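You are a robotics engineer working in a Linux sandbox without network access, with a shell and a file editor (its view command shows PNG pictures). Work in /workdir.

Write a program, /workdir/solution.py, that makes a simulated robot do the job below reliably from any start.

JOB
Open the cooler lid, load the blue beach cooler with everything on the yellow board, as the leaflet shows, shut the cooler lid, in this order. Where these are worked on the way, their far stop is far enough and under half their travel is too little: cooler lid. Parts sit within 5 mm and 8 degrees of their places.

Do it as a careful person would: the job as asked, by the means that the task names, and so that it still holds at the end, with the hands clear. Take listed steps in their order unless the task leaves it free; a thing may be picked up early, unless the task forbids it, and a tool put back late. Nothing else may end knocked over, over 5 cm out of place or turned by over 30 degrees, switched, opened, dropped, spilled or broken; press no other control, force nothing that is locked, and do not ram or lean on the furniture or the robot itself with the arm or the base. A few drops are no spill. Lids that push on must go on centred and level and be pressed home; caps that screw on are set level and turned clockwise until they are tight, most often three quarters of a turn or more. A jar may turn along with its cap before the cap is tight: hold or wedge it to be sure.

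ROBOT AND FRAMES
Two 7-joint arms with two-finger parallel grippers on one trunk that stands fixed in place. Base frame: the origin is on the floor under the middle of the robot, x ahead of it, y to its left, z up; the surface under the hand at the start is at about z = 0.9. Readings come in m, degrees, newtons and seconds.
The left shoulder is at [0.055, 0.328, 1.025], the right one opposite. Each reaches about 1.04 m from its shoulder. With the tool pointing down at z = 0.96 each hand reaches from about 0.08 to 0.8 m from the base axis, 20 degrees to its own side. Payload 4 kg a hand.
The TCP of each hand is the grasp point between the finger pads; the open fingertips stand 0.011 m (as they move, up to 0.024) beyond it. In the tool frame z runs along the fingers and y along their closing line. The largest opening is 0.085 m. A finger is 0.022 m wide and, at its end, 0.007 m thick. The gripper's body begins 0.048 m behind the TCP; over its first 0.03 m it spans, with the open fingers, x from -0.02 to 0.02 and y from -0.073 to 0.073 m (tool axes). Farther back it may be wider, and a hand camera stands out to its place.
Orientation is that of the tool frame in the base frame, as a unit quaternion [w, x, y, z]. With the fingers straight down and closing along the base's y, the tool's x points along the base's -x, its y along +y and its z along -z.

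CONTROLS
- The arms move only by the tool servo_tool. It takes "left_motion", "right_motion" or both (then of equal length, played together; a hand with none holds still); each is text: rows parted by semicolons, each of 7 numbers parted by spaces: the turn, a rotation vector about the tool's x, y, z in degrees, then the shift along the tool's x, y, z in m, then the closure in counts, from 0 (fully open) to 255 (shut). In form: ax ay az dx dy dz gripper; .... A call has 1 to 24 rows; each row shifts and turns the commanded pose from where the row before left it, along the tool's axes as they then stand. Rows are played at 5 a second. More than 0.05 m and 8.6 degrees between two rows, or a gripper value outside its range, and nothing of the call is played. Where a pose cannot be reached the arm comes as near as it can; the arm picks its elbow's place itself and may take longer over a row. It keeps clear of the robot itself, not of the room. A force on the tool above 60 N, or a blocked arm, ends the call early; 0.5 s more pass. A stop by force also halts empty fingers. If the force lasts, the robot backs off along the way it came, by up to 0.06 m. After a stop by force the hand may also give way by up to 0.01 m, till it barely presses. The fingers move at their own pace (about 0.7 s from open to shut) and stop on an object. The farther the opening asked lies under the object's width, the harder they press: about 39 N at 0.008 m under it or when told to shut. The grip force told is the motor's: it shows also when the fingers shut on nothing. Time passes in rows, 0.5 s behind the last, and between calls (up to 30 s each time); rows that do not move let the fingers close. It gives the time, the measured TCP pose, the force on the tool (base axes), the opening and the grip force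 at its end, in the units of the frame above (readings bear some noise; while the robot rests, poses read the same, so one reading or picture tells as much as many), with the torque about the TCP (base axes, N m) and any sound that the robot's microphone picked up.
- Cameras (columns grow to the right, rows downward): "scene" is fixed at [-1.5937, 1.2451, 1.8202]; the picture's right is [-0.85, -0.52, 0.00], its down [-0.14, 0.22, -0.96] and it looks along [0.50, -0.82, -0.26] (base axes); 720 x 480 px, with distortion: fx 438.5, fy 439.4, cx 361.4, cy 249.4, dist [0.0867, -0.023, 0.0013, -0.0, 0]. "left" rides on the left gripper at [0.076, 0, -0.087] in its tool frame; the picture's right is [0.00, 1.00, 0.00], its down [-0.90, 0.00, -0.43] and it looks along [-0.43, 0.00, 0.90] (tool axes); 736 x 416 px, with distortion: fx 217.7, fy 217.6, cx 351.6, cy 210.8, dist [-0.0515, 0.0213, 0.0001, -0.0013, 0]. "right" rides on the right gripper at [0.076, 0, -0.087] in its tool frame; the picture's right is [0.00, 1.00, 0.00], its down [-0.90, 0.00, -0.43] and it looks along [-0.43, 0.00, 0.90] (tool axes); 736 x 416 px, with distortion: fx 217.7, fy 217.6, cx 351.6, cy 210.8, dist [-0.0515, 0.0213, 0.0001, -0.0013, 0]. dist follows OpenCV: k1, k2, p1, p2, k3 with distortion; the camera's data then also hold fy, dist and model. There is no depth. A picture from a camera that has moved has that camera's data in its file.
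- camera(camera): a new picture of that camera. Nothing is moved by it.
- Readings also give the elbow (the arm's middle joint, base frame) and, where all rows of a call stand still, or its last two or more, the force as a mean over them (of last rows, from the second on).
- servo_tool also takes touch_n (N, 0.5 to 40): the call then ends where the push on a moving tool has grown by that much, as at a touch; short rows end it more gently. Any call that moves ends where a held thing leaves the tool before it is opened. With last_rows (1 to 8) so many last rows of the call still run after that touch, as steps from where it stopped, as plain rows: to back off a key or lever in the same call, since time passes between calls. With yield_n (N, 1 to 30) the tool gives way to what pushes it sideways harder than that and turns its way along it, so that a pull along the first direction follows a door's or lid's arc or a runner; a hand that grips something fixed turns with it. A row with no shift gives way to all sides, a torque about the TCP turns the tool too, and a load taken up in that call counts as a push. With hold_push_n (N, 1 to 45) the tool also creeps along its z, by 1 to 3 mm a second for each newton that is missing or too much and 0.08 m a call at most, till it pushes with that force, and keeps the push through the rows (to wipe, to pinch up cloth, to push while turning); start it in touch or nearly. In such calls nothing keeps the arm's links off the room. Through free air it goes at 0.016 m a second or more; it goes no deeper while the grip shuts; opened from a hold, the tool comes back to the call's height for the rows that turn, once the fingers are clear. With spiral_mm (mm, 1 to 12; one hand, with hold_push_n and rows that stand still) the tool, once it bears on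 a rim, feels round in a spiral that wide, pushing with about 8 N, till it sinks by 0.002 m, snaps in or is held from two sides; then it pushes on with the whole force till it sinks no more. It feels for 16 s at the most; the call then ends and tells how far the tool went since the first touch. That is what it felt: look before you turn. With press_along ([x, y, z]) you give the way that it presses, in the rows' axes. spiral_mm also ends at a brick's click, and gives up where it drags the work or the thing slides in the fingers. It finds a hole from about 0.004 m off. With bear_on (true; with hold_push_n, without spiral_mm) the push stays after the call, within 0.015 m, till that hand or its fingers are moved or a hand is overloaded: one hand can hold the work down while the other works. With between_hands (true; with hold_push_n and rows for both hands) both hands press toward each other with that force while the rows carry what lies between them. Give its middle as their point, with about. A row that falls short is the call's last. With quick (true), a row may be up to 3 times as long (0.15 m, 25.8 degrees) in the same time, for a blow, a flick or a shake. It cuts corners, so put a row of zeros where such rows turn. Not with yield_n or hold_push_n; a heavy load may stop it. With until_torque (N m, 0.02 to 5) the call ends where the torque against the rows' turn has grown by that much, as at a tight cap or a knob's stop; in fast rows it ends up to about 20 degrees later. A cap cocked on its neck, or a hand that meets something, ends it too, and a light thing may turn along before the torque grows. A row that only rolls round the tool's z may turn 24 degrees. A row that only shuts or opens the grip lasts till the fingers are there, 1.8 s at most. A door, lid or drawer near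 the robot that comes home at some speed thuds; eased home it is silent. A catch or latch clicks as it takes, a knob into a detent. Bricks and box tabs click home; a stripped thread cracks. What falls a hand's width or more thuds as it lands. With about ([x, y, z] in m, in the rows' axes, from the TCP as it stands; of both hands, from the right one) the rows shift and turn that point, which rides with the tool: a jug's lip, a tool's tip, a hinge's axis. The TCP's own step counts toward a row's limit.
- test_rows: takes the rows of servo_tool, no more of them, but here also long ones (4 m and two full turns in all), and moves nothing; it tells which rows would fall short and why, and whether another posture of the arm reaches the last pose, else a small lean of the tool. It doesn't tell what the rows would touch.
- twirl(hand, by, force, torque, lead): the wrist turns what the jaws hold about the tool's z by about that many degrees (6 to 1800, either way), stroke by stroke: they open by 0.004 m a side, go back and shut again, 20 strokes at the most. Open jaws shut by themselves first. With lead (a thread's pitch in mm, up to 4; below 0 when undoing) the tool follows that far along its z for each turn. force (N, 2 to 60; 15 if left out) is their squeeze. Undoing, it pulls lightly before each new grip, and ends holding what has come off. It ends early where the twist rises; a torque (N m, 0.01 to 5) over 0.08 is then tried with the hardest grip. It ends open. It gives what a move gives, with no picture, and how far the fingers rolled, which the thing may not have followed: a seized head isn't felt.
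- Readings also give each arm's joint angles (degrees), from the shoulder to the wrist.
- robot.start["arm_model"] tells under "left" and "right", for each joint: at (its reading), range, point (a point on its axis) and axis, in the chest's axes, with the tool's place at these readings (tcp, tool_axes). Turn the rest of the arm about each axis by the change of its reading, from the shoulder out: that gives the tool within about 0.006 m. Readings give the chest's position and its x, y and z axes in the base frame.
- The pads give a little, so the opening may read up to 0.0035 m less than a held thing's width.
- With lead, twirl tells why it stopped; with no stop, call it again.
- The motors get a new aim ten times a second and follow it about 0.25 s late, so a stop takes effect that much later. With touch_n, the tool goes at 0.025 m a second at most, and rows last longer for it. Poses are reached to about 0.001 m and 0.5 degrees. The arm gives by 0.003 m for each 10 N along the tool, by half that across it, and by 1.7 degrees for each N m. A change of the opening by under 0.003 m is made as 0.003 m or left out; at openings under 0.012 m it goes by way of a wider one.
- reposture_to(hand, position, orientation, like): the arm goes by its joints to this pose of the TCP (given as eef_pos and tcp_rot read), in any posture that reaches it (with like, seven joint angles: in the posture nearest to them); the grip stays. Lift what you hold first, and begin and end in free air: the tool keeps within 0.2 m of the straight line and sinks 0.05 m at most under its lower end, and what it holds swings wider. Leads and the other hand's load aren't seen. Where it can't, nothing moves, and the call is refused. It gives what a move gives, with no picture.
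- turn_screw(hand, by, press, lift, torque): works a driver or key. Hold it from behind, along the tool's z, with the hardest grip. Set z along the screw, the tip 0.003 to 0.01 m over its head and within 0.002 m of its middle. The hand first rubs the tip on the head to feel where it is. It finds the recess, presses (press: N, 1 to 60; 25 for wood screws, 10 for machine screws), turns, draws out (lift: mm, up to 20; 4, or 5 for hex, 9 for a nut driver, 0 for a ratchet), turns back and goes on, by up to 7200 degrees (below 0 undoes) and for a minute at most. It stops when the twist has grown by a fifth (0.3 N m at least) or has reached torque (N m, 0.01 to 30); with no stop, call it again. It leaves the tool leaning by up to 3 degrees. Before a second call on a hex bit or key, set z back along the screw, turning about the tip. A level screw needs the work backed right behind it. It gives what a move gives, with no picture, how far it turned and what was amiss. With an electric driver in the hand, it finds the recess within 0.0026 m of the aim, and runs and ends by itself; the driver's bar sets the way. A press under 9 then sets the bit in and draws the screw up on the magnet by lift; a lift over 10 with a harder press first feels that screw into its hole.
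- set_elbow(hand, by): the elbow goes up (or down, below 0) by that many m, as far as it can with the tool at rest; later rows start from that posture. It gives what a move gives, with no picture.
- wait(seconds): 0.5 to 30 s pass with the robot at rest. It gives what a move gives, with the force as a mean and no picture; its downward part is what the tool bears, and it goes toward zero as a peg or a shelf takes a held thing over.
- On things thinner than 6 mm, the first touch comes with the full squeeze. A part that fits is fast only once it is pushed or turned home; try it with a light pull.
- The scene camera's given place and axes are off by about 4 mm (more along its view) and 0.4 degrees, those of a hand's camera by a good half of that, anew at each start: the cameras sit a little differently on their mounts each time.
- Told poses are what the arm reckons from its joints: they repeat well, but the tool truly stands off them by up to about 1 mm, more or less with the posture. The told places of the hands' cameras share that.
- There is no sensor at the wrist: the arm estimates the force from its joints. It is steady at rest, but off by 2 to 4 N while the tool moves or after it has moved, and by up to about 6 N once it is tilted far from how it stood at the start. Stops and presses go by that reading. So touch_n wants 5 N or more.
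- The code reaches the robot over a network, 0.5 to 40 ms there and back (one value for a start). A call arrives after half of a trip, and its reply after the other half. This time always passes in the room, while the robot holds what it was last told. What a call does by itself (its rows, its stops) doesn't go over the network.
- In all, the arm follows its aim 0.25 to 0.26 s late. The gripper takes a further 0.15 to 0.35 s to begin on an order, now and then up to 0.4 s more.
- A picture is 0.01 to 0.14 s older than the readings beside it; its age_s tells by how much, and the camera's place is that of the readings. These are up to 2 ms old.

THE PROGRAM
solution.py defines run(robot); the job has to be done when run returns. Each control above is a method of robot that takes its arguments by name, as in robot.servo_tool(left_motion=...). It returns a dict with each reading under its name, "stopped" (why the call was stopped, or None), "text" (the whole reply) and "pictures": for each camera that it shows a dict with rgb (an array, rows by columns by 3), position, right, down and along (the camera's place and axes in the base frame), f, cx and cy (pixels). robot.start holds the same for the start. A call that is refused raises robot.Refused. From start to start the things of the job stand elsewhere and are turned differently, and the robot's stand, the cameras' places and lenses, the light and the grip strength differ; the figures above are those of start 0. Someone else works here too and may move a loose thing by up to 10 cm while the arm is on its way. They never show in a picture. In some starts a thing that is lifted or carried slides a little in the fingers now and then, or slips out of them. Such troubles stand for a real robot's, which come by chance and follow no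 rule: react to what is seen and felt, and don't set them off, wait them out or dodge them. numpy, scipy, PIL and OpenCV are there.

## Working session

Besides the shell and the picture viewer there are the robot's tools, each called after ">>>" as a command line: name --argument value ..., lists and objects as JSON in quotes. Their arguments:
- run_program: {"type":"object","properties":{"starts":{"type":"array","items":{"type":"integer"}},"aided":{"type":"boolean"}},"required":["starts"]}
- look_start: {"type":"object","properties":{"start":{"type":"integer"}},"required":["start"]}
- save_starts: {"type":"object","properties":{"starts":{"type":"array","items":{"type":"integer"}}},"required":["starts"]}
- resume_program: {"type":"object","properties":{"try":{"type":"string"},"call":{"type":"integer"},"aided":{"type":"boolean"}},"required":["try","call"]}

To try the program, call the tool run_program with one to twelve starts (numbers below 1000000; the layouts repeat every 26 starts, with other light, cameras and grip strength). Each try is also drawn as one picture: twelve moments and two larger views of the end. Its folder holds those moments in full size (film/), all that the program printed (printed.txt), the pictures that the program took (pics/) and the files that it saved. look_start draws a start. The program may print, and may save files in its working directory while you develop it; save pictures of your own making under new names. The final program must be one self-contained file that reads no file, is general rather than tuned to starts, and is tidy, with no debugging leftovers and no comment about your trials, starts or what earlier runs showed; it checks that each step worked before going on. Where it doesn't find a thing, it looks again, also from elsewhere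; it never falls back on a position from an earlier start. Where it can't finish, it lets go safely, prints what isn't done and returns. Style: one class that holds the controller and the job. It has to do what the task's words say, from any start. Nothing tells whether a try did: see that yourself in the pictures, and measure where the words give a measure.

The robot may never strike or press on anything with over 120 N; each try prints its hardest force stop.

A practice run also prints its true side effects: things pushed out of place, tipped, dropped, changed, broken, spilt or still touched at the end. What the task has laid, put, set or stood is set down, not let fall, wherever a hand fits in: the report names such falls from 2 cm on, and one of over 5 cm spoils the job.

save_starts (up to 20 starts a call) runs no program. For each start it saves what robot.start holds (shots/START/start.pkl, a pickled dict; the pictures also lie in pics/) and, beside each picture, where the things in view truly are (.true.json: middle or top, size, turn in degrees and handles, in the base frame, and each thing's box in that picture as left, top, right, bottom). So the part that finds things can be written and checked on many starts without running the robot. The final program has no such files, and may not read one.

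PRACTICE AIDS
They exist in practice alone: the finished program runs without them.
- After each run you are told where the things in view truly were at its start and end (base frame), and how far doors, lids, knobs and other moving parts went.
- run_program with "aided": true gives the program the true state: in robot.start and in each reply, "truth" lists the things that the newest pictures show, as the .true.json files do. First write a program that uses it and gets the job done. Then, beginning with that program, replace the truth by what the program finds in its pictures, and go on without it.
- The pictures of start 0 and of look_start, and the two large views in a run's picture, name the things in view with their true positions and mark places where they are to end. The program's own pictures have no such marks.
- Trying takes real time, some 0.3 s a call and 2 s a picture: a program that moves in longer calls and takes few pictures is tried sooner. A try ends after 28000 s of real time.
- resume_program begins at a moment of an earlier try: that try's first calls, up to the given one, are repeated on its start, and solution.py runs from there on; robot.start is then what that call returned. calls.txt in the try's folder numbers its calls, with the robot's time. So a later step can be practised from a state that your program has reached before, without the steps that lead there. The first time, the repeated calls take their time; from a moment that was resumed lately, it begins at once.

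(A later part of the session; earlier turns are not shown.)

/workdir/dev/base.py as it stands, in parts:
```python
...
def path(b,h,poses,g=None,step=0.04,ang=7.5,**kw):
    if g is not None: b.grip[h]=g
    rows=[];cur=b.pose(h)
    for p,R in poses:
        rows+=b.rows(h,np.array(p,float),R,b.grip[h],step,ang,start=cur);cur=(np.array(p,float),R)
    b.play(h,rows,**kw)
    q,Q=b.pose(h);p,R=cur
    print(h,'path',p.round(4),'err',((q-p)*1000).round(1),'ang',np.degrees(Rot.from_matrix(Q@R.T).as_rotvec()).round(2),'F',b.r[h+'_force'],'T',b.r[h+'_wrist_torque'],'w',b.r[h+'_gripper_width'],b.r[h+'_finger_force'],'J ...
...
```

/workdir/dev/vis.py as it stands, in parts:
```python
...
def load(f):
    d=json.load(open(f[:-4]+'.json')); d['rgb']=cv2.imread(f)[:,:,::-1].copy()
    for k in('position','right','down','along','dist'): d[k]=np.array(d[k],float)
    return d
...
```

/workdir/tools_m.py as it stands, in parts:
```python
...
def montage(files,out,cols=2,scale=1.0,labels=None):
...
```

View /workdir/v/a.png

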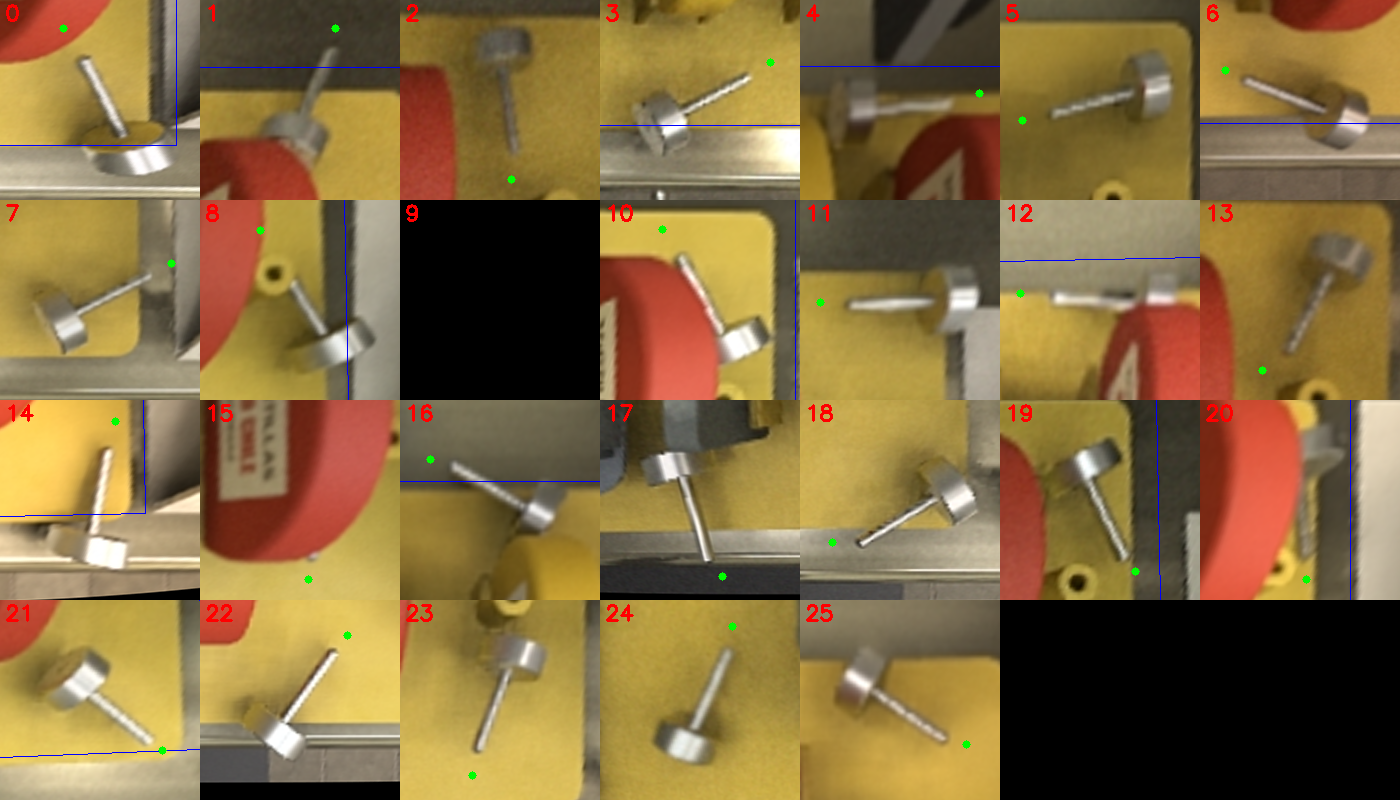

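```bash
cd /workdir; ls; cat dev2/ctl.py
```

```text
dev
dev2
pics
runs
shots
solution.py
start0
tools_m.py
v
import numpy as np
import cv2
from scipy.spatial.transform import Rotation

COUNTER = 0.900
BOARD = COUNTER + 0.012
RIM = COUNTER + 0.165
FLOOR = COUNTER + 0.018
OPENING = 0.0852
CAMERA = np.array([0.076, 0.0, -0.087])
SIDE = {"left": 1, "right": -1}
PINS = {"thermometer": dict(tube=0.048, stem=0.044, lies=0.016, width=0.032, hold=(0.002, 0.004)),
        "marker": dict(tube=-0.048, stem=0.046, lies=0.006, width=0.030, hold=(-0.0057, 0.008))}
SLOTS = {"yellow": 0.0785, "blue": 0.0355, "green": -0.0785, "red": -0.0355}


class Trouble(Exception):
    pass


def shift(x=0.0, y=0.0, z=0.0):
    pose = np.eye(4)
    pose[:3, 3] = x, y, z
    return pose


def turn(axis, degrees):
    pose = np.eye(4)
    pose[:3, :3] = Rotation.from_euler(axis, degrees, degrees=True).as_matrix()
    return pose


def tool(yaw=0.0, pitch=0.0, spin=0.0):
    return turn("z", yaw) @ turn("y", -pitch) @ turn("x", 180) @ turn("z", spin)


def place(pose, points):
    return np.asarray(points) @ pose[:3, :3].T + pose[:3, 3]


def inv(pose):
    return np.linalg.inv(pose)


def heading(pose):
    return np.degrees(np.arctan2(pose[1, 0], pose[0, 0]))


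def wrap(angle, period=360.0):
    return (angle + period / 2) % period - period / 2


def gap(a, b):
    return np.linalg.norm(a[:3, 3] - b[:3, 3]), np.degrees(Rotation.from_matrix(a[:3, :3].T @ b[:3, :3]).magnitude())


def blend(a, b, share):
    pose = shift(*((1 - share) * a[:3, 3] + share * b[:3, 3]))
    twist = Rotation.from_matrix(a[:3, :3].T @ b[:3, :3]).as_rotvec()
    pose[:3, :3] = a[:3, :3] @ Rotation.from_rotvec(share * twist).as_matrix()
    return pose


def at_height(pose, z):
    return shift(z=z - pose[2, 3]) @ pose


def fingertip(width):
    return 0.011 + 0.93 * (np.sqrt(0.05715 ** 2 - (0.0376 - (OPENING - width) / 2) ** 2) - 0.043)


class CoolerJob:
    def __init__(self, robot):
        self.robot = robot
        self.state = robot.start
        self.width = {"left": OPENING, "right": OPENING}
        self.cooler = self.insert = self.board = None

    # ---- controller
    def tcp(self, hand):
        w, x, y, z = self.state[hand + "_tcp_rot"]
        pose = shift(*self.state[hand + "_eef_pos"])
        pose[:3, :3] = Rotation.from_quat([x, y, z, w]).as_matrix()
        return pose

    def rows(self, hand, poses, step=0.04):
        closure = int(np.clip(round(255 * (1 - self.width[hand] / OPENING)), 0, 255))
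        rows, here = [], self.tcp(hand)
        for pose in poses:
            distance, angle = gap(here, pose)
            count = int(max(1, np.ceil(distance / step), np.ceil(angle / min(7.5, 250 * step))))
            twist = Rotation.from_matrix(here[:3, :3].T @ pose[:3, :3]).as_rotvec() / count
            for k in range(count):
                axes = here[:3, :3] @ Rotation.from_rotvec(twist * k).as_matrix()
                row = [*np.degrees(twist), *(axes.T @ (pose[:3, 3] - here[:3, 3]) / count)]
                rows.append(" ".join(f"{v:.5f}" for v in row) + f" {closure}")
            here = pose
        return rows

    def play(self, hand, rows, **options):
        for first in range(0, len(rows), 24):
            self.state = self.robot.servo_tool(**{hand + "_motion": "; ".join(rows[first:first + 24])}, **options)
            if self.state["stopped"] or "out of reach" in self.state["text"]:
                return False
        return True

    def move(self, hand, *poses, step=0.04):
        done = self.play(hand, self.rows(hand, poses, step))
        distance, angle = gap(self.tcp(hand), poses[-1])
        self.note("move", hand, poses[-1])
        if not done or distance > 0.006 or angle > 3:
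            raise Trouble(f"the {hand} hand did not get where it was sent: " + self.state["text"][-400:])

    def feel(self, hand, pose, force=6, step=0.005):
        for _ in range(2):
            if self.play(hand, self.rows(hand, [pose], step), touch_n=force):
                break
        self.note("feel", hand, pose)
        return gap(self.tcp(hand), pose)[0]

    def grip(self, hand, width):
        self.width[hand] = width
        self.play(hand, self.rows(hand, [self.tcp(hand)]))
        self.note("grip", hand, self.tcp(hand))
        return self.state[hand + "_gripper_width"]

    def wrist(self, hand, pose):
        return pose[:3, 3] - 0.309 * pose[:3, 2] - [0.06, 0.33 * SIDE[hand], 1.025]

    def stretch(self, hand, pose):
        return np.linalg.norm(self.wrist(hand, pose))

    def azimuth(self, hand, pose):
        x, y, _ = self.wrist(hand, pose)
        return np.degrees(np.arctan2(y, x))

    def roll(self, hand, pose):
        return wrap(np.degrees(np.arctan2(pose[0, 1], -pose[1, 1])) - self.azimuth(hand, pose))

    def reposture(self, hand, pose):
        azimuth, roll = self.azimuth(hand, pose), self.roll(hand, pose)
        qx, qy, qz, qw = Rotation.from_matrix(pose[:3, :3]).as_quat()
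        try:
            self.state = self.robot.reposture_to(hand=hand, position=pose[:3, 3].tolist(), orientation=[qw, qx, qy, qz],
                                                 like=[-azimuth, 0.0, 0.0, 85.0, 0.0, 70.0, float(roll)])
        except self.robot.Refused as refusal:
            raise Trouble(f"the {hand} arm cannot take the posture: {refusal}")
        self.note("repo", hand, pose)

    def travel(self, hand, pose, height=RIM + 0.075):
        here = self.tcp(hand)
        self.move(hand, at_height(here, max(here[2, 3], height)), at_height(pose, max(pose[2, 3], height)), pose)

    def approach(self, hand, pose):
        """Takes the empty hand to a pose over the board, by way of an unwound posture high above it."""
        self.use(hand)
        here = self.tcp(hand)
        hub = shift(0.36, 0.28 * SIDE[hand], 1.26) @ tool(0, 20)
        joints = self.state[hand + "_joint angles"]
        if abs(joints[0]) > 70 or abs(joints[2]) > 70 or abs(joints[6]) > 100:
            self.move(hand, at_height(here, max(here[2, 3], RIM + 0.075)), shift(*(hub[:3, 3] - here[:3, 3])) @ here)
            self.reposture(hand, hub)
        self.travel(hand, pose)

    def park(self, hand):
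        here = self.tcp(hand)
        spot = shift(0.30, 0.52 * SIDE[hand], 1.30) @ tool(30 * SIDE[hand], 20)
        if gap(here, spot)[0] < 0.01:
            return
        self.width[hand] = OPENING
        self.move(hand, at_height(here, max(here[2, 3], RIM + 0.075)), shift(0.34 - here[0, 3], 0.36 * SIDE[hand] - here[1, 3], 1.28 - here[2, 3]) @ here)
        self.reposture(hand, spot)

    def use(self, hand):
        self.park("left" if hand == "right" else "right")

    def viewpoint(self, target, distance, attitude, up=12):
        sight = attitude[:3, :3] @ [-np.sin(np.radians(up)), 0, np.cos(np.radians(up))]
        return shift(*(np.asarray(target) - distance * sight - attitude[:3, :3] @ CAMERA)) @ attitude

    # ---- lid
    def lid_hold(self, angle):
        radius = 0.2245 - np.interp(angle, [45, 80], [0, 0.0015])
        point = shift(0.107, 0, RIM + 0.001) @ turn("y", angle) @ shift(-radius, 0, 0.013)
        pitch = np.interp(angle, [0, 45, 85, 108], [52, 66, 66, 56])
        return self.cooler @ shift(*point[:3, 3]) @ tool(0, pitch) @ shift(z=-0.0076)

    def open_lid(self):
        hand = "right"
        self.move(hand, shift(0.36, -0.2, 1.27) @ tool(0, 45))
        self.cooler = self.see(hand, "shut cooler", "far")
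        self.move(hand, self.viewpoint((self.cooler @ [-0.06, 0, RIM, 1])[:3], 0.27, tool(0, 50)))
        self.cooler = self.see(hand, "shut cooler", "mid")
        self.move(hand, self.lid_hold(0) @ shift(z=-0.05))
        self.cooler = self.see(hand, "shut cooler", "near")
        self.move(hand, self.lid_hold(0) @ shift(z=-0.03), self.lid_hold(0), step=0.01)
        self.grip(hand, 0.0779)
        self.move(hand, *[self.lid_hold(a) for a in np.linspace(3, 106, 35)])
        self.grip(hand, OPENING)
        self.move(hand, shift(-0.06, 0, 0.02) @ self.tcp(hand), self.over_cooler())
        self.cooler = self.see(hand, "open cooler", "mid")

    def over_cooler(self):
        return self.cooler @ shift(-0.065, 0, RIM + 0.11) @ tool(0, 25)

    def shut_lid(self):
        hand = "right"
        self.use(hand)
        self.width[hand] = OPENING
        self.approach(hand, self.over_cooler())
        self.cooler = self.see(hand, "open cooler", "end")
        hold = self.lid_hold(108)
        self.move(hand, shift(-0.09, 0, 0.03) @ hold)
        self.see(hand, "open cooler", "lid")
        self.move(hand, shift(-0.04, 0, 0.013) @ hold, hold, step=0.01)
        self.grip(hand, 0.0779)
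        self.move(hand, *[self.lid_hold(a) for a in np.linspace(105, 9, 33)])
        self.move(hand, *[self.lid_hold(a) for a in np.linspace(8, -0.4, 15)])
        self.grip(hand, OPENING)
        self.move(hand, self.lid_hold(0) @ shift(z=-0.05), step=0.02)
        self.see(hand, "shut cooler", "endnear")
        self.move(hand, self.viewpoint((self.cooler @ [-0.06, 0, RIM, 1])[:3], 0.27, tool(0, 50)))
        self.see(hand, "shut cooler", "end")

    # ---- parts
    def survey(self):
        hand = "right"
        self.width[hand] = OPENING
        self.approach(hand, self.cooler @ shift(-0.32, 0.07, 1.22) @ tool(0, 22))
        self.board = self.see(hand, "board", "survey")

    def pick(self, hand, name, part, hold, width, opening):
        self.use(hand)
        self.width[hand] = OPENING
        azimuth = np.degrees(np.arctan2(part[1, 3] - 0.33 * SIDE[hand], 0.6))
        self.approach(hand, self.viewpoint((part @ [0, 0, 0.06, 1])[:3], 0.27, turn("x", 0.4 * azimuth) @ tool(0, 20)))
        part = self.see(hand, name, "mid", part)
        part = self.home_in(hand, name, part, lambda pose: shift(z=0.06) @ pose @ hold)
        self.width[hand] = opening
        self.move(hand, shift(z=0.04) @ part @ hold)
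        self.feel(hand, part @ hold)
        self.grip(hand, 0.0)
        held = inv(self.tcp(hand)) @ part
        self.move(hand, shift(z=0.045) @ self.tcp(hand), step=0.01)
        here = self.tcp(hand)
        aside = here[1, 3] - self.cooler[1, 3]
        self.move(hand, shift(z=0.075) @ here, shift(0, np.clip(aside, -0.25, 0.25) - aside, 0.13) @ here, step=0.025)
        self.see(hand, name, "held", self.tcp(hand) @ held)
        return held

    def within_reach(self, hand, part, held):
        for lean in range(0, 35, 1):
            pose = part @ turn("y", -lean) @ inv(held)
            if self.stretch(hand, pose) < 0.715:
                break
        return pose

    def load_insert(self):
        hand = "right"
        part = self.see(None, "insert", "survey")
        hold = shift(z=0.100) @ tool(0, 22) @ shift(z=0.004 - fingertip(0.01))
        held = self.pick(hand, "insert", part, hold, 0.01, 0.04)
        self.move(hand, self.cooler @ shift(z=RIM + 0.02) @ inv(held), step=0.025)
        self.cooler = self.see(hand, "open cooler", "hover insert")
        self.move(hand, self.cooler @ shift(z=RIM + 0.008) @ inv(held), step=0.01)
        self.feel(hand, self.cooler @ shift(z=RIM - 0.02) @ inv(held), step=0.002)
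        self.feel(hand, self.cooler @ shift(z=FLOOR - 0.002) @ inv(held), force=8)
        self.grip(hand, 0.04)
        self.move(hand, shift(z=0.06) @ self.tcp(hand), self.over_cooler(), step=0.03)
        self.check(hand, "insert")

    def check(self, hand, name):
        self.grip(hand, OPENING)
        self.cooler = self.see(hand, "open cooler", "after " + name)
        self.insert = self.see(None, "insert", "seated")

    def load_stone(self, side):
        hand = "right"
        name = "left stone" if side > 0 else "right stone"
        part = self.see(None, name, "survey")
        hold = shift(z=0.089) @ tool(90 * side, 28) @ shift(z=-fingertip(0.03))
        held = self.pick(hand, name, part, hold, 0.03, 0.055)
        seat = self.insert @ shift(0, 0.1095 * side, 0.020)
        self.move(hand, self.within_reach(hand, seat @ shift(0, -0.02 * side, 0.16), held), step=0.025)
        self.move(hand, *[self.within_reach(hand, seat @ shift(0, -y * side, z), held) for y, z in ((0.015, 0.13), (0.008, 0.10), (0.004, 0.07), (0, 0.05))], step=0.02)
        self.see(hand, name, "hover", seat)
        self.feel(hand, self.within_reach(hand, seat @ shift(z=0.025), held), step=0.003)
        self.feel(hand, seat @ shift(z=-0.0015) @ inv(held))
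        self.grip(hand, 0.05)
        self.move(hand, shift(0, -0.008 * side, 0.04) @ self.tcp(hand), step=0.02)
        self.move(hand, shift(-0.06, -0.05 * side, 0.06) @ self.tcp(hand), self.over_cooler())
        self.check(hand, name)

    def load_pack(self, colour):
        name = colour + " pack"
        part = self.see(None, name, "survey")
        y = SLOTS[colour]
        hold = shift(z=0.0485) @ tool(0, 24) @ shift(z=-0.036 - fingertip(0.026))
        ends = shift(z=0.12) @ part @ hold, self.insert @ shift(0, y, 0.06) @ hold
        hand = min(SIDE, key=lambda h: max(self.stretch(h, pose) for pose in ends) + 0.02 * SIDE[h] * (1 if y < 0 else 0))
        held = self.pick(hand, name, part, hold, 0.026, 0.055)
        lean = 6 * np.sign(y) if abs(y) > 0.05 else 0
        seat = self.insert @ shift(0, y + 0.001 * np.sign(y), 0.020 + 0.013 * np.sin(np.radians(abs(lean)))) @ turn("x", lean)
        self.move(hand, self.within_reach(hand, shift(z=0.16) @ seat, held), step=0.025)
        self.move(hand, *[self.within_reach(hand, shift(z=z) @ seat, held) for z in (0.12, 0.08, 0.05)], step=0.02)
        self.see(hand, name, "hover", seat)
        self.feel(hand, seat @ shift(z=-0.0015) @ inv(held))
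        self.grip(hand, 0.030)
        self.move(hand, seat @ shift(z=0.035) @ inv(held), step=0.01)
        self.move(hand, shift(-0.03, 0, 0.04) @ self.tcp(hand), self.within_reach(hand, self.cooler @ shift(z=RIM), inv(self.over_cooler()) @ self.cooler @ shift(z=RIM)))
        self.check(hand, name)

    def clearance(self, pose, opening):
        """Least distance of the gripper from the board, its holders, the counter and the leaflet's place."""
        tip, half = fingertip(opening), opening / 2
        outline = [(0.011, half, tip), (0.011, half + 0.007, tip), (0.011, half + 0.013, tip - 0.006),
                   (0.014, half + 0.014, tip - 0.04), (0.014, half + 0.031, tip - 0.047), (0.018, 0.066, -0.075),
                   (0.038, 0.03, -0.105), (0.045, 0.045, -0.25)]
        line = np.concatenate([np.linspace(a, b, 5) for a, b in zip(outline, outline[1:])])
        points = [line * [sx, sy, 1] for sx in (-1, 0, 1) for sy in (-1, 1)]
        points.append([[x, y, z] for x, z in ((0.088, -0.087), (0.1, -0.11), (-0.053, -0.087)) for y in (-0.02, 0.02)])
        x, y, z = place(inv(self.board) @ pose, np.concatenate(points)).T
        floor = np.minimum(z - COUNTER, np.maximum(np.maximum(abs(x) - 0.107, abs(y) - 0.462), z - BOARD))
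        holders = np.maximum(abs(x) - 0.05, abs(abs(y) - 0.26) - 0.094)
        sockets = np.hypot(x, abs(y) - 0.41) - 0.009
        fixtures = np.maximum(np.minimum(holders, sockets), z - BOARD - 0.032)
        leaflet = np.maximum(y + 0.464, 0.87 * (0.55 * (z - BOARD) - 0.12 - x))
        return floor.min(), np.minimum(fixtures, leaflet).min()

    def pin_grasp(self, hand, name, part):
        """The best way to pinch a lying pin from above: its frame, rolled as the jaws will hold it, and the hold."""
        options = []
        for roll in (0, -12, 12, -24, 24) if name == "thermometer" else (0,):
            for pitch in (90, 75, 105, 62, 118):
                for spin in (0, 180):
                    for depth in (0.008, 0.006, 0.004, 0.0025):
                        frame = part @ turn("z", roll)
                        hold = shift(z=-0.02) @ tool(0, pitch, spin) @ shift(z=depth - fingertip(0.006))
                        pose = frame @ hold
                        floor, sides = self.clearance(pose, 0.016)
                        cost = 400 * max(0, 0.0012 - floor) + 100 * max(0, 0.008 - sides) - 30 * depth
                        cost += (abs(roll) + abs(pitch - 90)) / 300 + max(0, abs(self.roll(hand, pose)) - 140) / 40
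                        cost += 10 * max(0, 0.36 - self.stretch(hand, pose))
                        options.append((cost, frame, hold))
        cost, frame, hold = min(options, key=lambda option: option[0])
        self.debug("pin grasp", round(cost, 2), self.clearance(frame @ hold, 0.016), (frame @ hold)[:3, 2].round(2), round(self.roll(hand, frame @ hold)))
        return frame, hold

    def home_in(self, hand, name, part, station, tag="near"):
        """Looks at a part from the station that belongs to it, until it is found where it was last seen."""
        for _ in range(6):
            self.swing(hand, station(part))
            seen = self.see(hand, name, tag, part)
            distance, angle = gap(seen, part)
            if distance < 0.005 and angle < 8:
                return seen
            self.debug("MOVED", name, round(distance, 3), round(angle))
            self.move(hand, shift(z=0.05) @ self.tcp(hand))
            self.state = self.robot.wait(seconds=2.0)
            part = self.see(hand, name, "again", seen)
        raise Trouble(f"the {name} does not stay in one place")

    def swing(self, hand, pose, step=0.04):
        """Moves in a straight line, turning the wrist the way round that its last joint allows."""
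        here = self.tcp(hand)
        twist = self.roll(hand, pose) - self.roll(hand, here)
        shares = (0.25, 0.5, 0.75) if abs(twist) > 90 else ()
        way = [blend(here @ turn("z", -twist * k), pose @ turn("z", twist * (1 - k)), k) for k in shares]
        self.move(hand, *way, pose, step=step)

    def lay_out(self, name, part):
        """Moves a lying pin to the middle of the board, its stem pointing to the left."""
        pin = PINS[name]
        hand = "left" if part[1, 3] > self.board[1, 3] + 0.15 else "right"
        self.width[hand] = OPENING
        side = SIDE[hand]
        self.approach(hand, self.viewpoint(part[:3, 3], 0.30, turn("x", -20 if side < 0 else 0) @ tool(0, 15)))
        part = self.see(hand, name, "mid")
        self.width[hand] = 0.016

        def station(lying):
            frame, hold = self.pin_grasp(hand, name, lying)
            return frame @ hold @ shift(z=-0.085)

        self.swing(hand, station(part) @ shift(z=-0.08))
        part, hold = self.pin_grasp(hand, name, self.home_in(hand, name, part, station))
        self.swing(hand, part @ hold @ shift(z=-0.05))
        self.move(hand, part @ hold @ shift(z=-0.03))
        self.feel(hand, part @ hold)
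        self.grip(hand, 0.0)
        held = inv(self.tcp(hand)) @ part
        self.move(hand, self.tcp(hand) @ shift(z=-0.04), step=0.01)
        self.move(hand, self.tcp(hand) @ shift(z=-0.11))
        self.see(hand, name, "held")
        rest = self.board @ shift(0, 0.085, BOARD + pin["lies"] + 0.0005) @ turn("z", -82) @ turn("y", 90)
        down = rest @ inv(held)
        self.swing(hand, shift(z=0.14) @ down)
        self.move(hand, shift(z=0.025) @ down)
        self.feel(hand, down, step=0.003)
        self.grip(hand, 0.03)
        self.move(hand, shift(z=0.04) @ down, step=0.02)
        self.move(hand, shift(z=0.16) @ down)
        return rest

    def load_pin(self, name, side):
        pin = PINS[name]
        hand = "left" if side > 0 else "right"
        self.width[hand] = OPENING
        self.approach(hand, self.viewpoint((self.board @ [0, 0.27 * side, BOARD, 1])[:3], 0.40, tool(0, 15), up=18))
        part = self.see(hand, name, "far")
        hold = shift(pin["hold"][0], 0, pin["hold"][1]) @ tool(0, 24, 180) @ shift(z=-fingertip(pin["width"]))
        hand = "right"
        for _ in range(4):
            rest = self.lay_out(name, part)
            self.width[hand] = OPENING
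            self.approach(hand, self.viewpoint(rest[:3, 3], 0.25, tool(90, 35)))
            part = self.see(hand, name, "laid mid")
            if gap(part, rest)[0] > 0.025 or gap(part, rest)[1] > 12:
                continue
            self.move(hand, shift(z=0.08) @ part @ hold @ shift(z=-0.02))
            self.move(hand, shift(z=0.025) @ part @ hold @ shift(z=-0.02))
            self.see(hand, name, "laid near")
            self.state = self.robot.wait(seconds=1.0)
            seen = self.see(hand, name, "laid near")
            if gap(seen, part)[0] < 0.004:
                break
            self.debug("MOVED laid", name)
            self.move(hand, shift(z=0.08) @ self.tcp(hand), self.viewpoint(rest[:3, 3], 0.28, tool(90, 35)))
            self.state = self.robot.wait(seconds=2.0)
            part = self.see(hand, name, "again")
        part = seen
        self.width[hand] = pin["width"] + 0.016
        self.move(hand, shift(z=0.02) @ part @ hold)
        self.feel(hand, part @ hold)
        self.see(hand, name, "laid grasp")
        self.grip(hand, 0.0)
        self.see(hand, name, "laid gripped")
        held = inv(self.tcp(hand)) @ part
        held[1, 3] = 0
        self.move(hand, shift(z=0.03) @ self.tcp(hand), step=0.01)
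        self.move(hand, shift(z=0.19) @ self.tcp(hand))
        self.see(hand, name, "held2")
        seat = self.insert @ shift(pin["tube"], 0, 0.096)
        hover = seat @ shift(z=pin["stem"] + 0.008) @ inv(held)
        high = seat @ shift(z=0.125) @ inv(held)
        self.move(hand, self.cooler @ shift(-0.17, 0, RIM + 0.10) @ tool(0, 24, 180), high)
        self.see(hand, name, "high", seat)
        self.move(hand, hover, step=0.02)
        part = self.see(hand, name, "hover", seat)
        self.feel(hand, seat @ shift(z=0.013) @ inv(held), step=0.002)
        self.see(hand, name, "in", seat)
        self.grip(hand, pin["width"] + 0.005)
        self.move(hand, shift(z=0.04) @ self.tcp(hand), step=0.01)
        self.move(hand, shift(-0.03, 0, 0.06) @ self.tcp(hand))
        self.see(hand, name, "left in", seat)
        self.move(hand, self.cooler @ shift(-0.15, 0, RIM + 0.13) @ tool(90, 0), self.over_cooler())
        self.check(hand, name)

    def run(self):
        self.park("left")
        self.approach("right", shift(0.36, -0.28, 1.26) @ tool(0, 20))
        self.open_lid()
        self.survey()
        self.load_insert()
        for side in (1, -1):
            self.survey()
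            self.load_stone(side)
        for colour in SLOTS:
            self.survey()
            self.load_pack(colour)
        self.load_pin("thermometer", -1)
        self.load_pin("marker", 1)
        self.shut_lid()
```

```bash
cd /workdir; cat dev2/aid.py; cat dev/vis.py; cat tools_m.py; cat dev/lay.py; ls runs
```

```text
import pickle, traceback
NAMES = {"shut cooler": "beach cooler", "open cooler": "beach cooler", "board": "yellow parts board", "insert": "cooler insert",
         "thermometer": "dial thermometer", "marker": "table marker", "left stone": "warming stone", "right stone": "warming stone"}
def things(r):
    t = r.get("truth") or []
    return t if isinstance(t, list) else t["things"]
def true_pose(name, ts, near=None, board=None):
    c = [t for t in ts if t["name"] == NAMES.get(name, name.replace(" pack", " tortilla pack"))]
    if "cooler" in name and not c:
        c = [dict(centre=[t["pivot"][0] - 0.107, t["pivot"][1], 0], yaw=-90) for t in ts if t["name"] == "cooler lid"]
    if not c: return None
    if "stone" in name:
        if near is not None: c.sort(key=lambda t: np.linalg.norm(np.array(t["centre"]) - near[:3, 3]))
        else:
            c = [t for t in c if t["centre"][2] < 0.975]
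            c.sort(key=lambda t: t["centre"][1] * (-1 if "left" in name else 1))
    t = c[0]; x, y, z = t["centre"]
    if name in PINS:
        P = shift(x, y, z) @ turn("z", t["yaw"] + 90) @ turn("y", -t["tilt"])
        if t["tilt"] > 45: P = P @ turn("z", 180)
        return P @ shift(z=PINS[name]["stem"] - t["size"][2] / 2)
    z = 0 if "cooler" in name or name == "board" else t["foot_top_z"][0]
    return shift(x, y, z) @ turn("z", wrap(t["yaw"] + 90, 180))
class Aided(CoolerJob):
    def __init__(s, robot):
        super().__init__(robot); s.log = open("log.txt", "w"); s.shots = []; s.last = things(robot.start); s.memo = {}
    def note(s, what, hand, pose):
        r = s.state; e = (s.tcp(hand)[:3, 3] - pose[:3, 3]) * 1000
        extra = [l[:160] for l in r["text"].split("\n") if "heard" in l or "reach" in l]
        print(f"{r['time_s']:6.1f} {what} {hand[0]}", pose[:3, 3].round(3), "e", e.round(1), "F", r[hand + "_force"], "w", r[hand + "_gripper_width"], r[hand + "_finger_force"],
              "J", np.round(r[hand + "_joint angles"]).astype(int), (r["stopped"] or "")[:110], *extra, file=s.log, flush=True)
    def debug(s, *a):
        print("   ##", *a, file=s.log, flush=True)
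        if "MOVED" in str(a[0]): print(round(s.state["time_s"]), *a)
    def see(s, hand, name, tag, near=None):
        if hand:
            r = s.robot.camera(camera=hand); s.last = things(r)
            p = dict(r["pictures"][hand]); p["rgb"] = None
            s.shots.append(dict(hand=hand, name=name, tag=tag, truth=s.last, pic=p, tcp=s.tcp(hand), width=s.state[hand + "_gripper_width"], time=s.state["time_s"]))
        P = true_pose(name, s.last, near)
        t = [(t["centre"], t.get("yaw"), t.get("tilt")) for t in s.last if t["name"] == NAMES.get(name, name.replace(" pack", " tortilla pack"))]
        print("       see", name, tag, t, file=s.log, flush=True)
        if P is None: P = s.memo[name]
        s.memo[name] = P
        return P
def run(robot):
    j = Aided(robot)
    try: j.run(); print("done", j.state["time_s"])
    except Exception as e: print("FAIL", j.state["time_s"], repr(e)[:60], [l[:140] for l in str(e).split("\n") if "reach" in l or "stopped" in l], [f.lineno for f in traceback.extract_tb(e.__traceback__)])
    pickle.dump(j.shots, open("shots.pkl", "wb"))
import json,cv2,numpy as np,glob
from scipy.spatial.transform import Rotation as Rot
from scipy.optimize import least_squares
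np.set_printoptions(precision=4,suppress=True,linewidth=160)
def load(f):
    d=json.load(open(f[:-4]+'.json')); d['rgb']=cv2.imread(f)[:,:,::-1].copy()
    for k in('position','right','down','along','dist'): d[k]=np.array(d[k],float)
    return d
class Cam:
    def __init__(s,p):
        s.rgb=p['rgb'];s.t=np.array(p['position'],float)
        s.R=Rot.from_matrix(np.array([p['right'],p['down'],p['along']]).T).as_matrix()
        s.K=np.array([[p['f'],0,p['cx']],[0,p['fy'],p['cy']],[0,0,1.]]);s.d=np.array(p['dist'],float)
    def proj(s,X):
        Y=(np.asarray(X,float)-s.t)@s.R
        x=Y[...,0]/Y[...,2];y=Y[...,1]/Y[...,2];r=x*x+y*y;k1,k2,p1,p2,k3=s.d
        f=1+r*(k1+r*(k2+r*k3))
        return np.stack([s.K[0,0]*(x*f+2*p1*x*y+p2*(r+2*x*x))+s.K[0,2],s.K[1,1]*(y*f+p1*(r+2*y*y)+2*p2*x*y)+s.K[1,2]],-1)
    def ray(s,uv):
        n=cv2.undistortPointsIter(np.array(uv,float).reshape(-1,1,2),s.K,s.d,None,None,(3,30,1e-9)).reshape(-1,2)
        d=np.c_[n,np.ones(len(n))]@s.R.T
        return d/np.linalg.norm(d,axis=1)[:,None]
    def onz(s,uv,z):
        d=s.ray(uv);return s.t+d*((z-s.t[2])/d[:,2])[:,None]
def tri(obs):
    A=np.zeros((3,3));b=np.zeros(3)
    for c,uv in obs:
        d=c.ray(uv)[0];M=np.eye(3)-np.outer(d,d);A+=M;b+=M@c.t
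    X=np.linalg.solve(A,b)
    return X,np.array([np.linalg.norm(c.proj(X)-uv) for c,uv in obs])
def ortho(c,o,u,v,ru,rv,res=0.0004):
    U,V=np.meshgrid(np.arange(ru[0],ru[1],res),np.arange(rv[0],rv[1],res))
    P=np.array(o)+U[...,None]*np.array(u)+V[...,None]*np.array(v)
    uv=c.proj(P).astype(np.float32)
    return cv2.remap(c.rgb,uv[...,0],uv[...,1],cv2.INTER_CUBIC)
def grid(im,ru,rv,res=0.0004,step=0.01):
    im=im.copy()
    for a in np.arange(np.ceil(ru[0]/step)*step,ru[1],step):
        x=int(round((a-ru[0])/res));cv2.line(im,(x,0),(x,8),(255,0,0),1)
        if round(a/step)%2==0: cv2.putText(im,f'{a*1000:.0f}',(x-10,20),0,0.35,(255,0,0),1)
        for b in np.arange(np.ceil(rv[0]/step)*step,rv[1],step):
            y=int(round((b-rv[0])/res)); im[max(y-1,0):y+1,max(x-1,0):x+1]=(255,0,0)
    for a in np.arange(np.ceil(rv[0]/step)*step,rv[1],step):
        y=int(round((a-rv[0])/res));cv2.line(im,(0,y),(8,y),(255,0,0),1)
        if round(a/step)%2==0: cv2.putText(im,f'{a*1000:.0f}',(10,y+4),0,0.35,(255,0,0),1)
    return im
def save(f,im): cv2.imwrite(f,np.ascontiguousarray(im[:,:,::-1]))
import copy
def shifted(c,m):
    d=copy.copy(c); d.t=c.t+c.R@m[:3]; d.R=c.R@Rot.from_rotvec(m[3:]).as_matrix(); return d
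def sift_ba(cams,verbose=True):
    S=cv2.SIFT_create(contrastThreshold=0.02,enable_precise_upscale=True)
    F=[]
    for c in cams:
        m=np.full(c.rgb.shape[:2],255,np.uint8);m[235:]=0
        k,d=S.detectAndCompute(cv2.cvtColor(c.rgb,cv2.COLOR_RGB2GRAY),m);F.append((np.array([p.pt for p in k]),d))
    bf=cv2.BFMatcher();pairs=[]
    for i in range(len(cams)):
        for j in range(i):
            if np.linalg.norm(cams[i].t-cams[j].t)<0.03: continue
            ms=[a for a,b in bf.knnMatch(F[i][1],F[j][1],k=2) if a.distance<0.7*b.distance]
            if not ms: continue
            a=cams[i].ray(F[i][0][[m.queryIdx for m in ms]])@cams[i].R;b=cams[j].ray(F[j][0][[m.trainIdx for m in ms]])@cams[j].R
            pairs.append((i,j,a,b))
    def res(m):
        cs=[shifted(c,m) for c in cams];out=[]
        for i,j,a,b in pairs:
            A=a@cs[i].R.T;B=b@cs[j].R.T;t=cs[i].t-cs[j].t
            e=np.cross(A,B)@t
            out.append(218*e/np.sqrt((np.cross(t,A)**2).sum(1)+(np.cross(t,B)**2).sum(1)))
        return np.r_[np.concatenate(out),m[:3]/0.003*0.3,m[3:]/0.005*0.3]
    m=np.zeros(6)
    for sc in(2,1,0.4): m=least_squares(res,m,loss='cauchy',f_scale=sc,x_scale=0.003).x
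    r=res(m);r0=res(m*0)
    if verbose: print('mount mm',m[:3]*1000,'deg',np.degrees(m[3:]),'n',len(r),(abs(r)<1).sum(),'med',np.median(abs(r[abs(r)<5])),np.median(abs(r0[abs(r)<5])))
    return m
import sys,cv2,numpy as np
def montage(files,out,cols=2,scale=1.0,labels=None):
    ims=[cv2.imread(f) if isinstance(f,str) else f for f in files]
    h=max(i.shape[0] for i in ims);w=max(i.shape[1] for i in ims)
    rows=(len(ims)+cols-1)//cols
    M=np.zeros((rows*h,cols*w,3),np.uint8)
    for k,i in enumerate(ims):
        i=i.copy()
        if labels: cv2.putText(i,str(labels[k]),(5,20),0,0.7,(0,0,255),2)
        M[k//cols*h:k//cols*h+i.shape[0],k%cols*w:k%cols*w+i.shape[1]]=i
    if scale!=1: M=cv2.resize(M,None,fx=scale,fy=scale,interpolation=cv2.INTER_AREA if scale<1 else cv2.INTER_CUBIC)
    cv2.imwrite(out,M)
import json,glob,numpy as np
def things(S):
    T={}
    for c in('scene','left','right'):
        for t in json.load(open(f'shots/{S}/pics/000_{c}.true.json'))['things']:
            k=t['name']
            if k=='warming stone': k+=' %.2f'%t['centre'][1]
            T[k]=t
    return T
if __name__=='__main__':
  for S in range(26):
    T=things(S);b=np.array(T['yellow parts board']['centre']) if 'yellow parts board' in T else np.array(T['yellow tortilla pack']['centre'])+[0,.255,0];c=T.get('beach cooler',T.get('cooler lid'))['centre']
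    s=f"{S:2d} C {c[0]:.3f} {c[1]:.3f} B {b[0]:.3f} {b[1]:.3f} "
    for n in('dial thermometer','table marker','cooler insert'):
        t=T.get(n)
        s+= ('| %4d %4d z%d y%4d t%3d '%(*((np.array(t['centre'])-b)[:2]*1000),t['centre'][2]*1000,t['yaw'],t['tilt'])) if t else '| -- '
    print(s)
003_start1
004_start1
005_start1
006_start1
007_start1
008_start1
009_start1
010_start1
011_start1
012_start1
013_start14
013_start3
013_start7
014_start3
015_start3
016_start3
```

```bash
cd /workdir; cat > dev2/ds.py <<'EOF'
import pickle,glob,json,cv2,numpy as np,os
def shots(run):
    S=pickle.load(open(f'/workdir/runs/{run}/shots.pkl','rb'))
    F=sorted(f for f in glob.glob(f'/workdir/runs/{run}/pics/*.png') if not os.path.basename(f).startswith('000'))
    for s,f in zip(S,F): s['file']=f
    return S[:len(F)]
def pic(s):
    p=dict(s['pic']); p['rgb']=cv2.imread(s['file'])[:,:,::-1].copy(); return p
EOF
python3 -c "
import sys; sys.path.insert(0,'dev2')
from ds import *
from tools_m import montage
S=shots('013_start14')
print([(i,s['name'][:8],s['tag']) for i,s in enumerate(S)])
idx=[0,1,2,3,4,5,6,7,8,9,11,12]
montage([S[i]['file'] for i in idx],'v/a.png',3,0.8,[f'{i} '+S[i]['name']+' '+S[i]['tag'] for i in idx])
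"; ls runs/013_start14/pics | head -5; ls runs/013_start14/pics | wc -l
```

```text
[(0, 'shut coo', 'far'), (1, 'shut coo', 'mid'), (2, 'shut coo', 'near'), (3, 'open coo', 'mid'), (4, 'board', 'survey'), (5, 'insert', 'mid'), (6, 'insert', 'near'), (7, 'insert', 'held'), (8, 'open coo', 'hover insert'), (9, 'open coo', 'after insert'), (10, 'board', 'survey'), (11, 'left sto', 'mid'), (12, 'left sto', 'near'), (13, 'left sto', 'held'), (14, 'left sto', 'hover'), (15, 'open coo', 'after left stone'), (16, 'board', 'survey'), (17, 'right st', 'mid'), (18, 'right st', 'near'), (19, 'right st', 'held'), (20, 'right st', 'hover'), (21, 'open coo', 'after right stone'), (22, 'board', 'survey'), (23, 'yellow p', 'mid'), (24, 'yellow p', 'near'), (25, 'yellow p', 'held'), (26, 'yellow p', 'hover'), (27, 'open coo', 'after yellow pack'), (28, 'board', 'survey'), (29, 'blue pac', 'mid'), (30, 'blue pac', 'near'), (31, 'blue pac', 'held'), (32, 'blue pac', 'hover'), (33, 'open coo', 'after blue pack'), (34, 'board', 'survey'), (35, 'green pa', 'mid'), (36, 'green pa', 'near'), (37, 'green pa', 'held'), (38, 'green pa', 'hover'), (39, 'open coo', 'after green pack'), (40, 'board', 'survey'), (41, 'red pack', 'mid'), (42, 'red pack', 'near'), (43, 'red pack', 'held'), (44, 'red pack', 'hover'), (45, 'open coo', 'after red pack'), (46, 'thermome', 'far'), (47, 'thermome', 'mid'), (48, 'thermome', 'near'), (49, 'thermome', 'held'), (50, 'thermome', 'laid mid'), (51, 'thermome', 'laid near'), (52, 'thermome', 'laid near'), (53, 'thermome', 'again'), (54, 'thermome', 'mid'), (55, 'thermome', 'near'), (56, 'thermome', 'held'), (57, 'thermome', 'laid mid'), (58, 'thermome', 'laid near'), (59, 'thermome', 'laid near'), (60, 'thermome', 'laid grasp'), (61, 'thermome', 'laid gripped'), (62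, 'thermome', 'held2'), (63, 'thermome', 'high'), (64, 'thermome', 'hover'), (65, 'thermome', 'in'), (66, 'thermome', 'left in'), (67, 'open coo', 'after thermometer'), (68, 'marker', 'far'), (69, 'marker', 'mid'), (70, 'marker', 'near'), (71, 'marker', 'held'), (72, 'marker', 'laid mid'), (73, 'marker', 'laid near'), (74, 'marker', 'laid near'), (75, 'marker', 'laid grasp'), (76, 'marker', 'laid gripped'), (77, 'marker', 'held2'), (78, 'marker', 'high'), (79, 'marker', 'hover'), (80, 'marker', 'in'), (81, 'marker', 'left in'), (82, 'open coo', 'after marker'), (83, 'open coo', 'end'), (84, 'open coo', 'lid')]
000_left.json
000_left.png
000_right.json
000_right.png
000_scene.json
176
```

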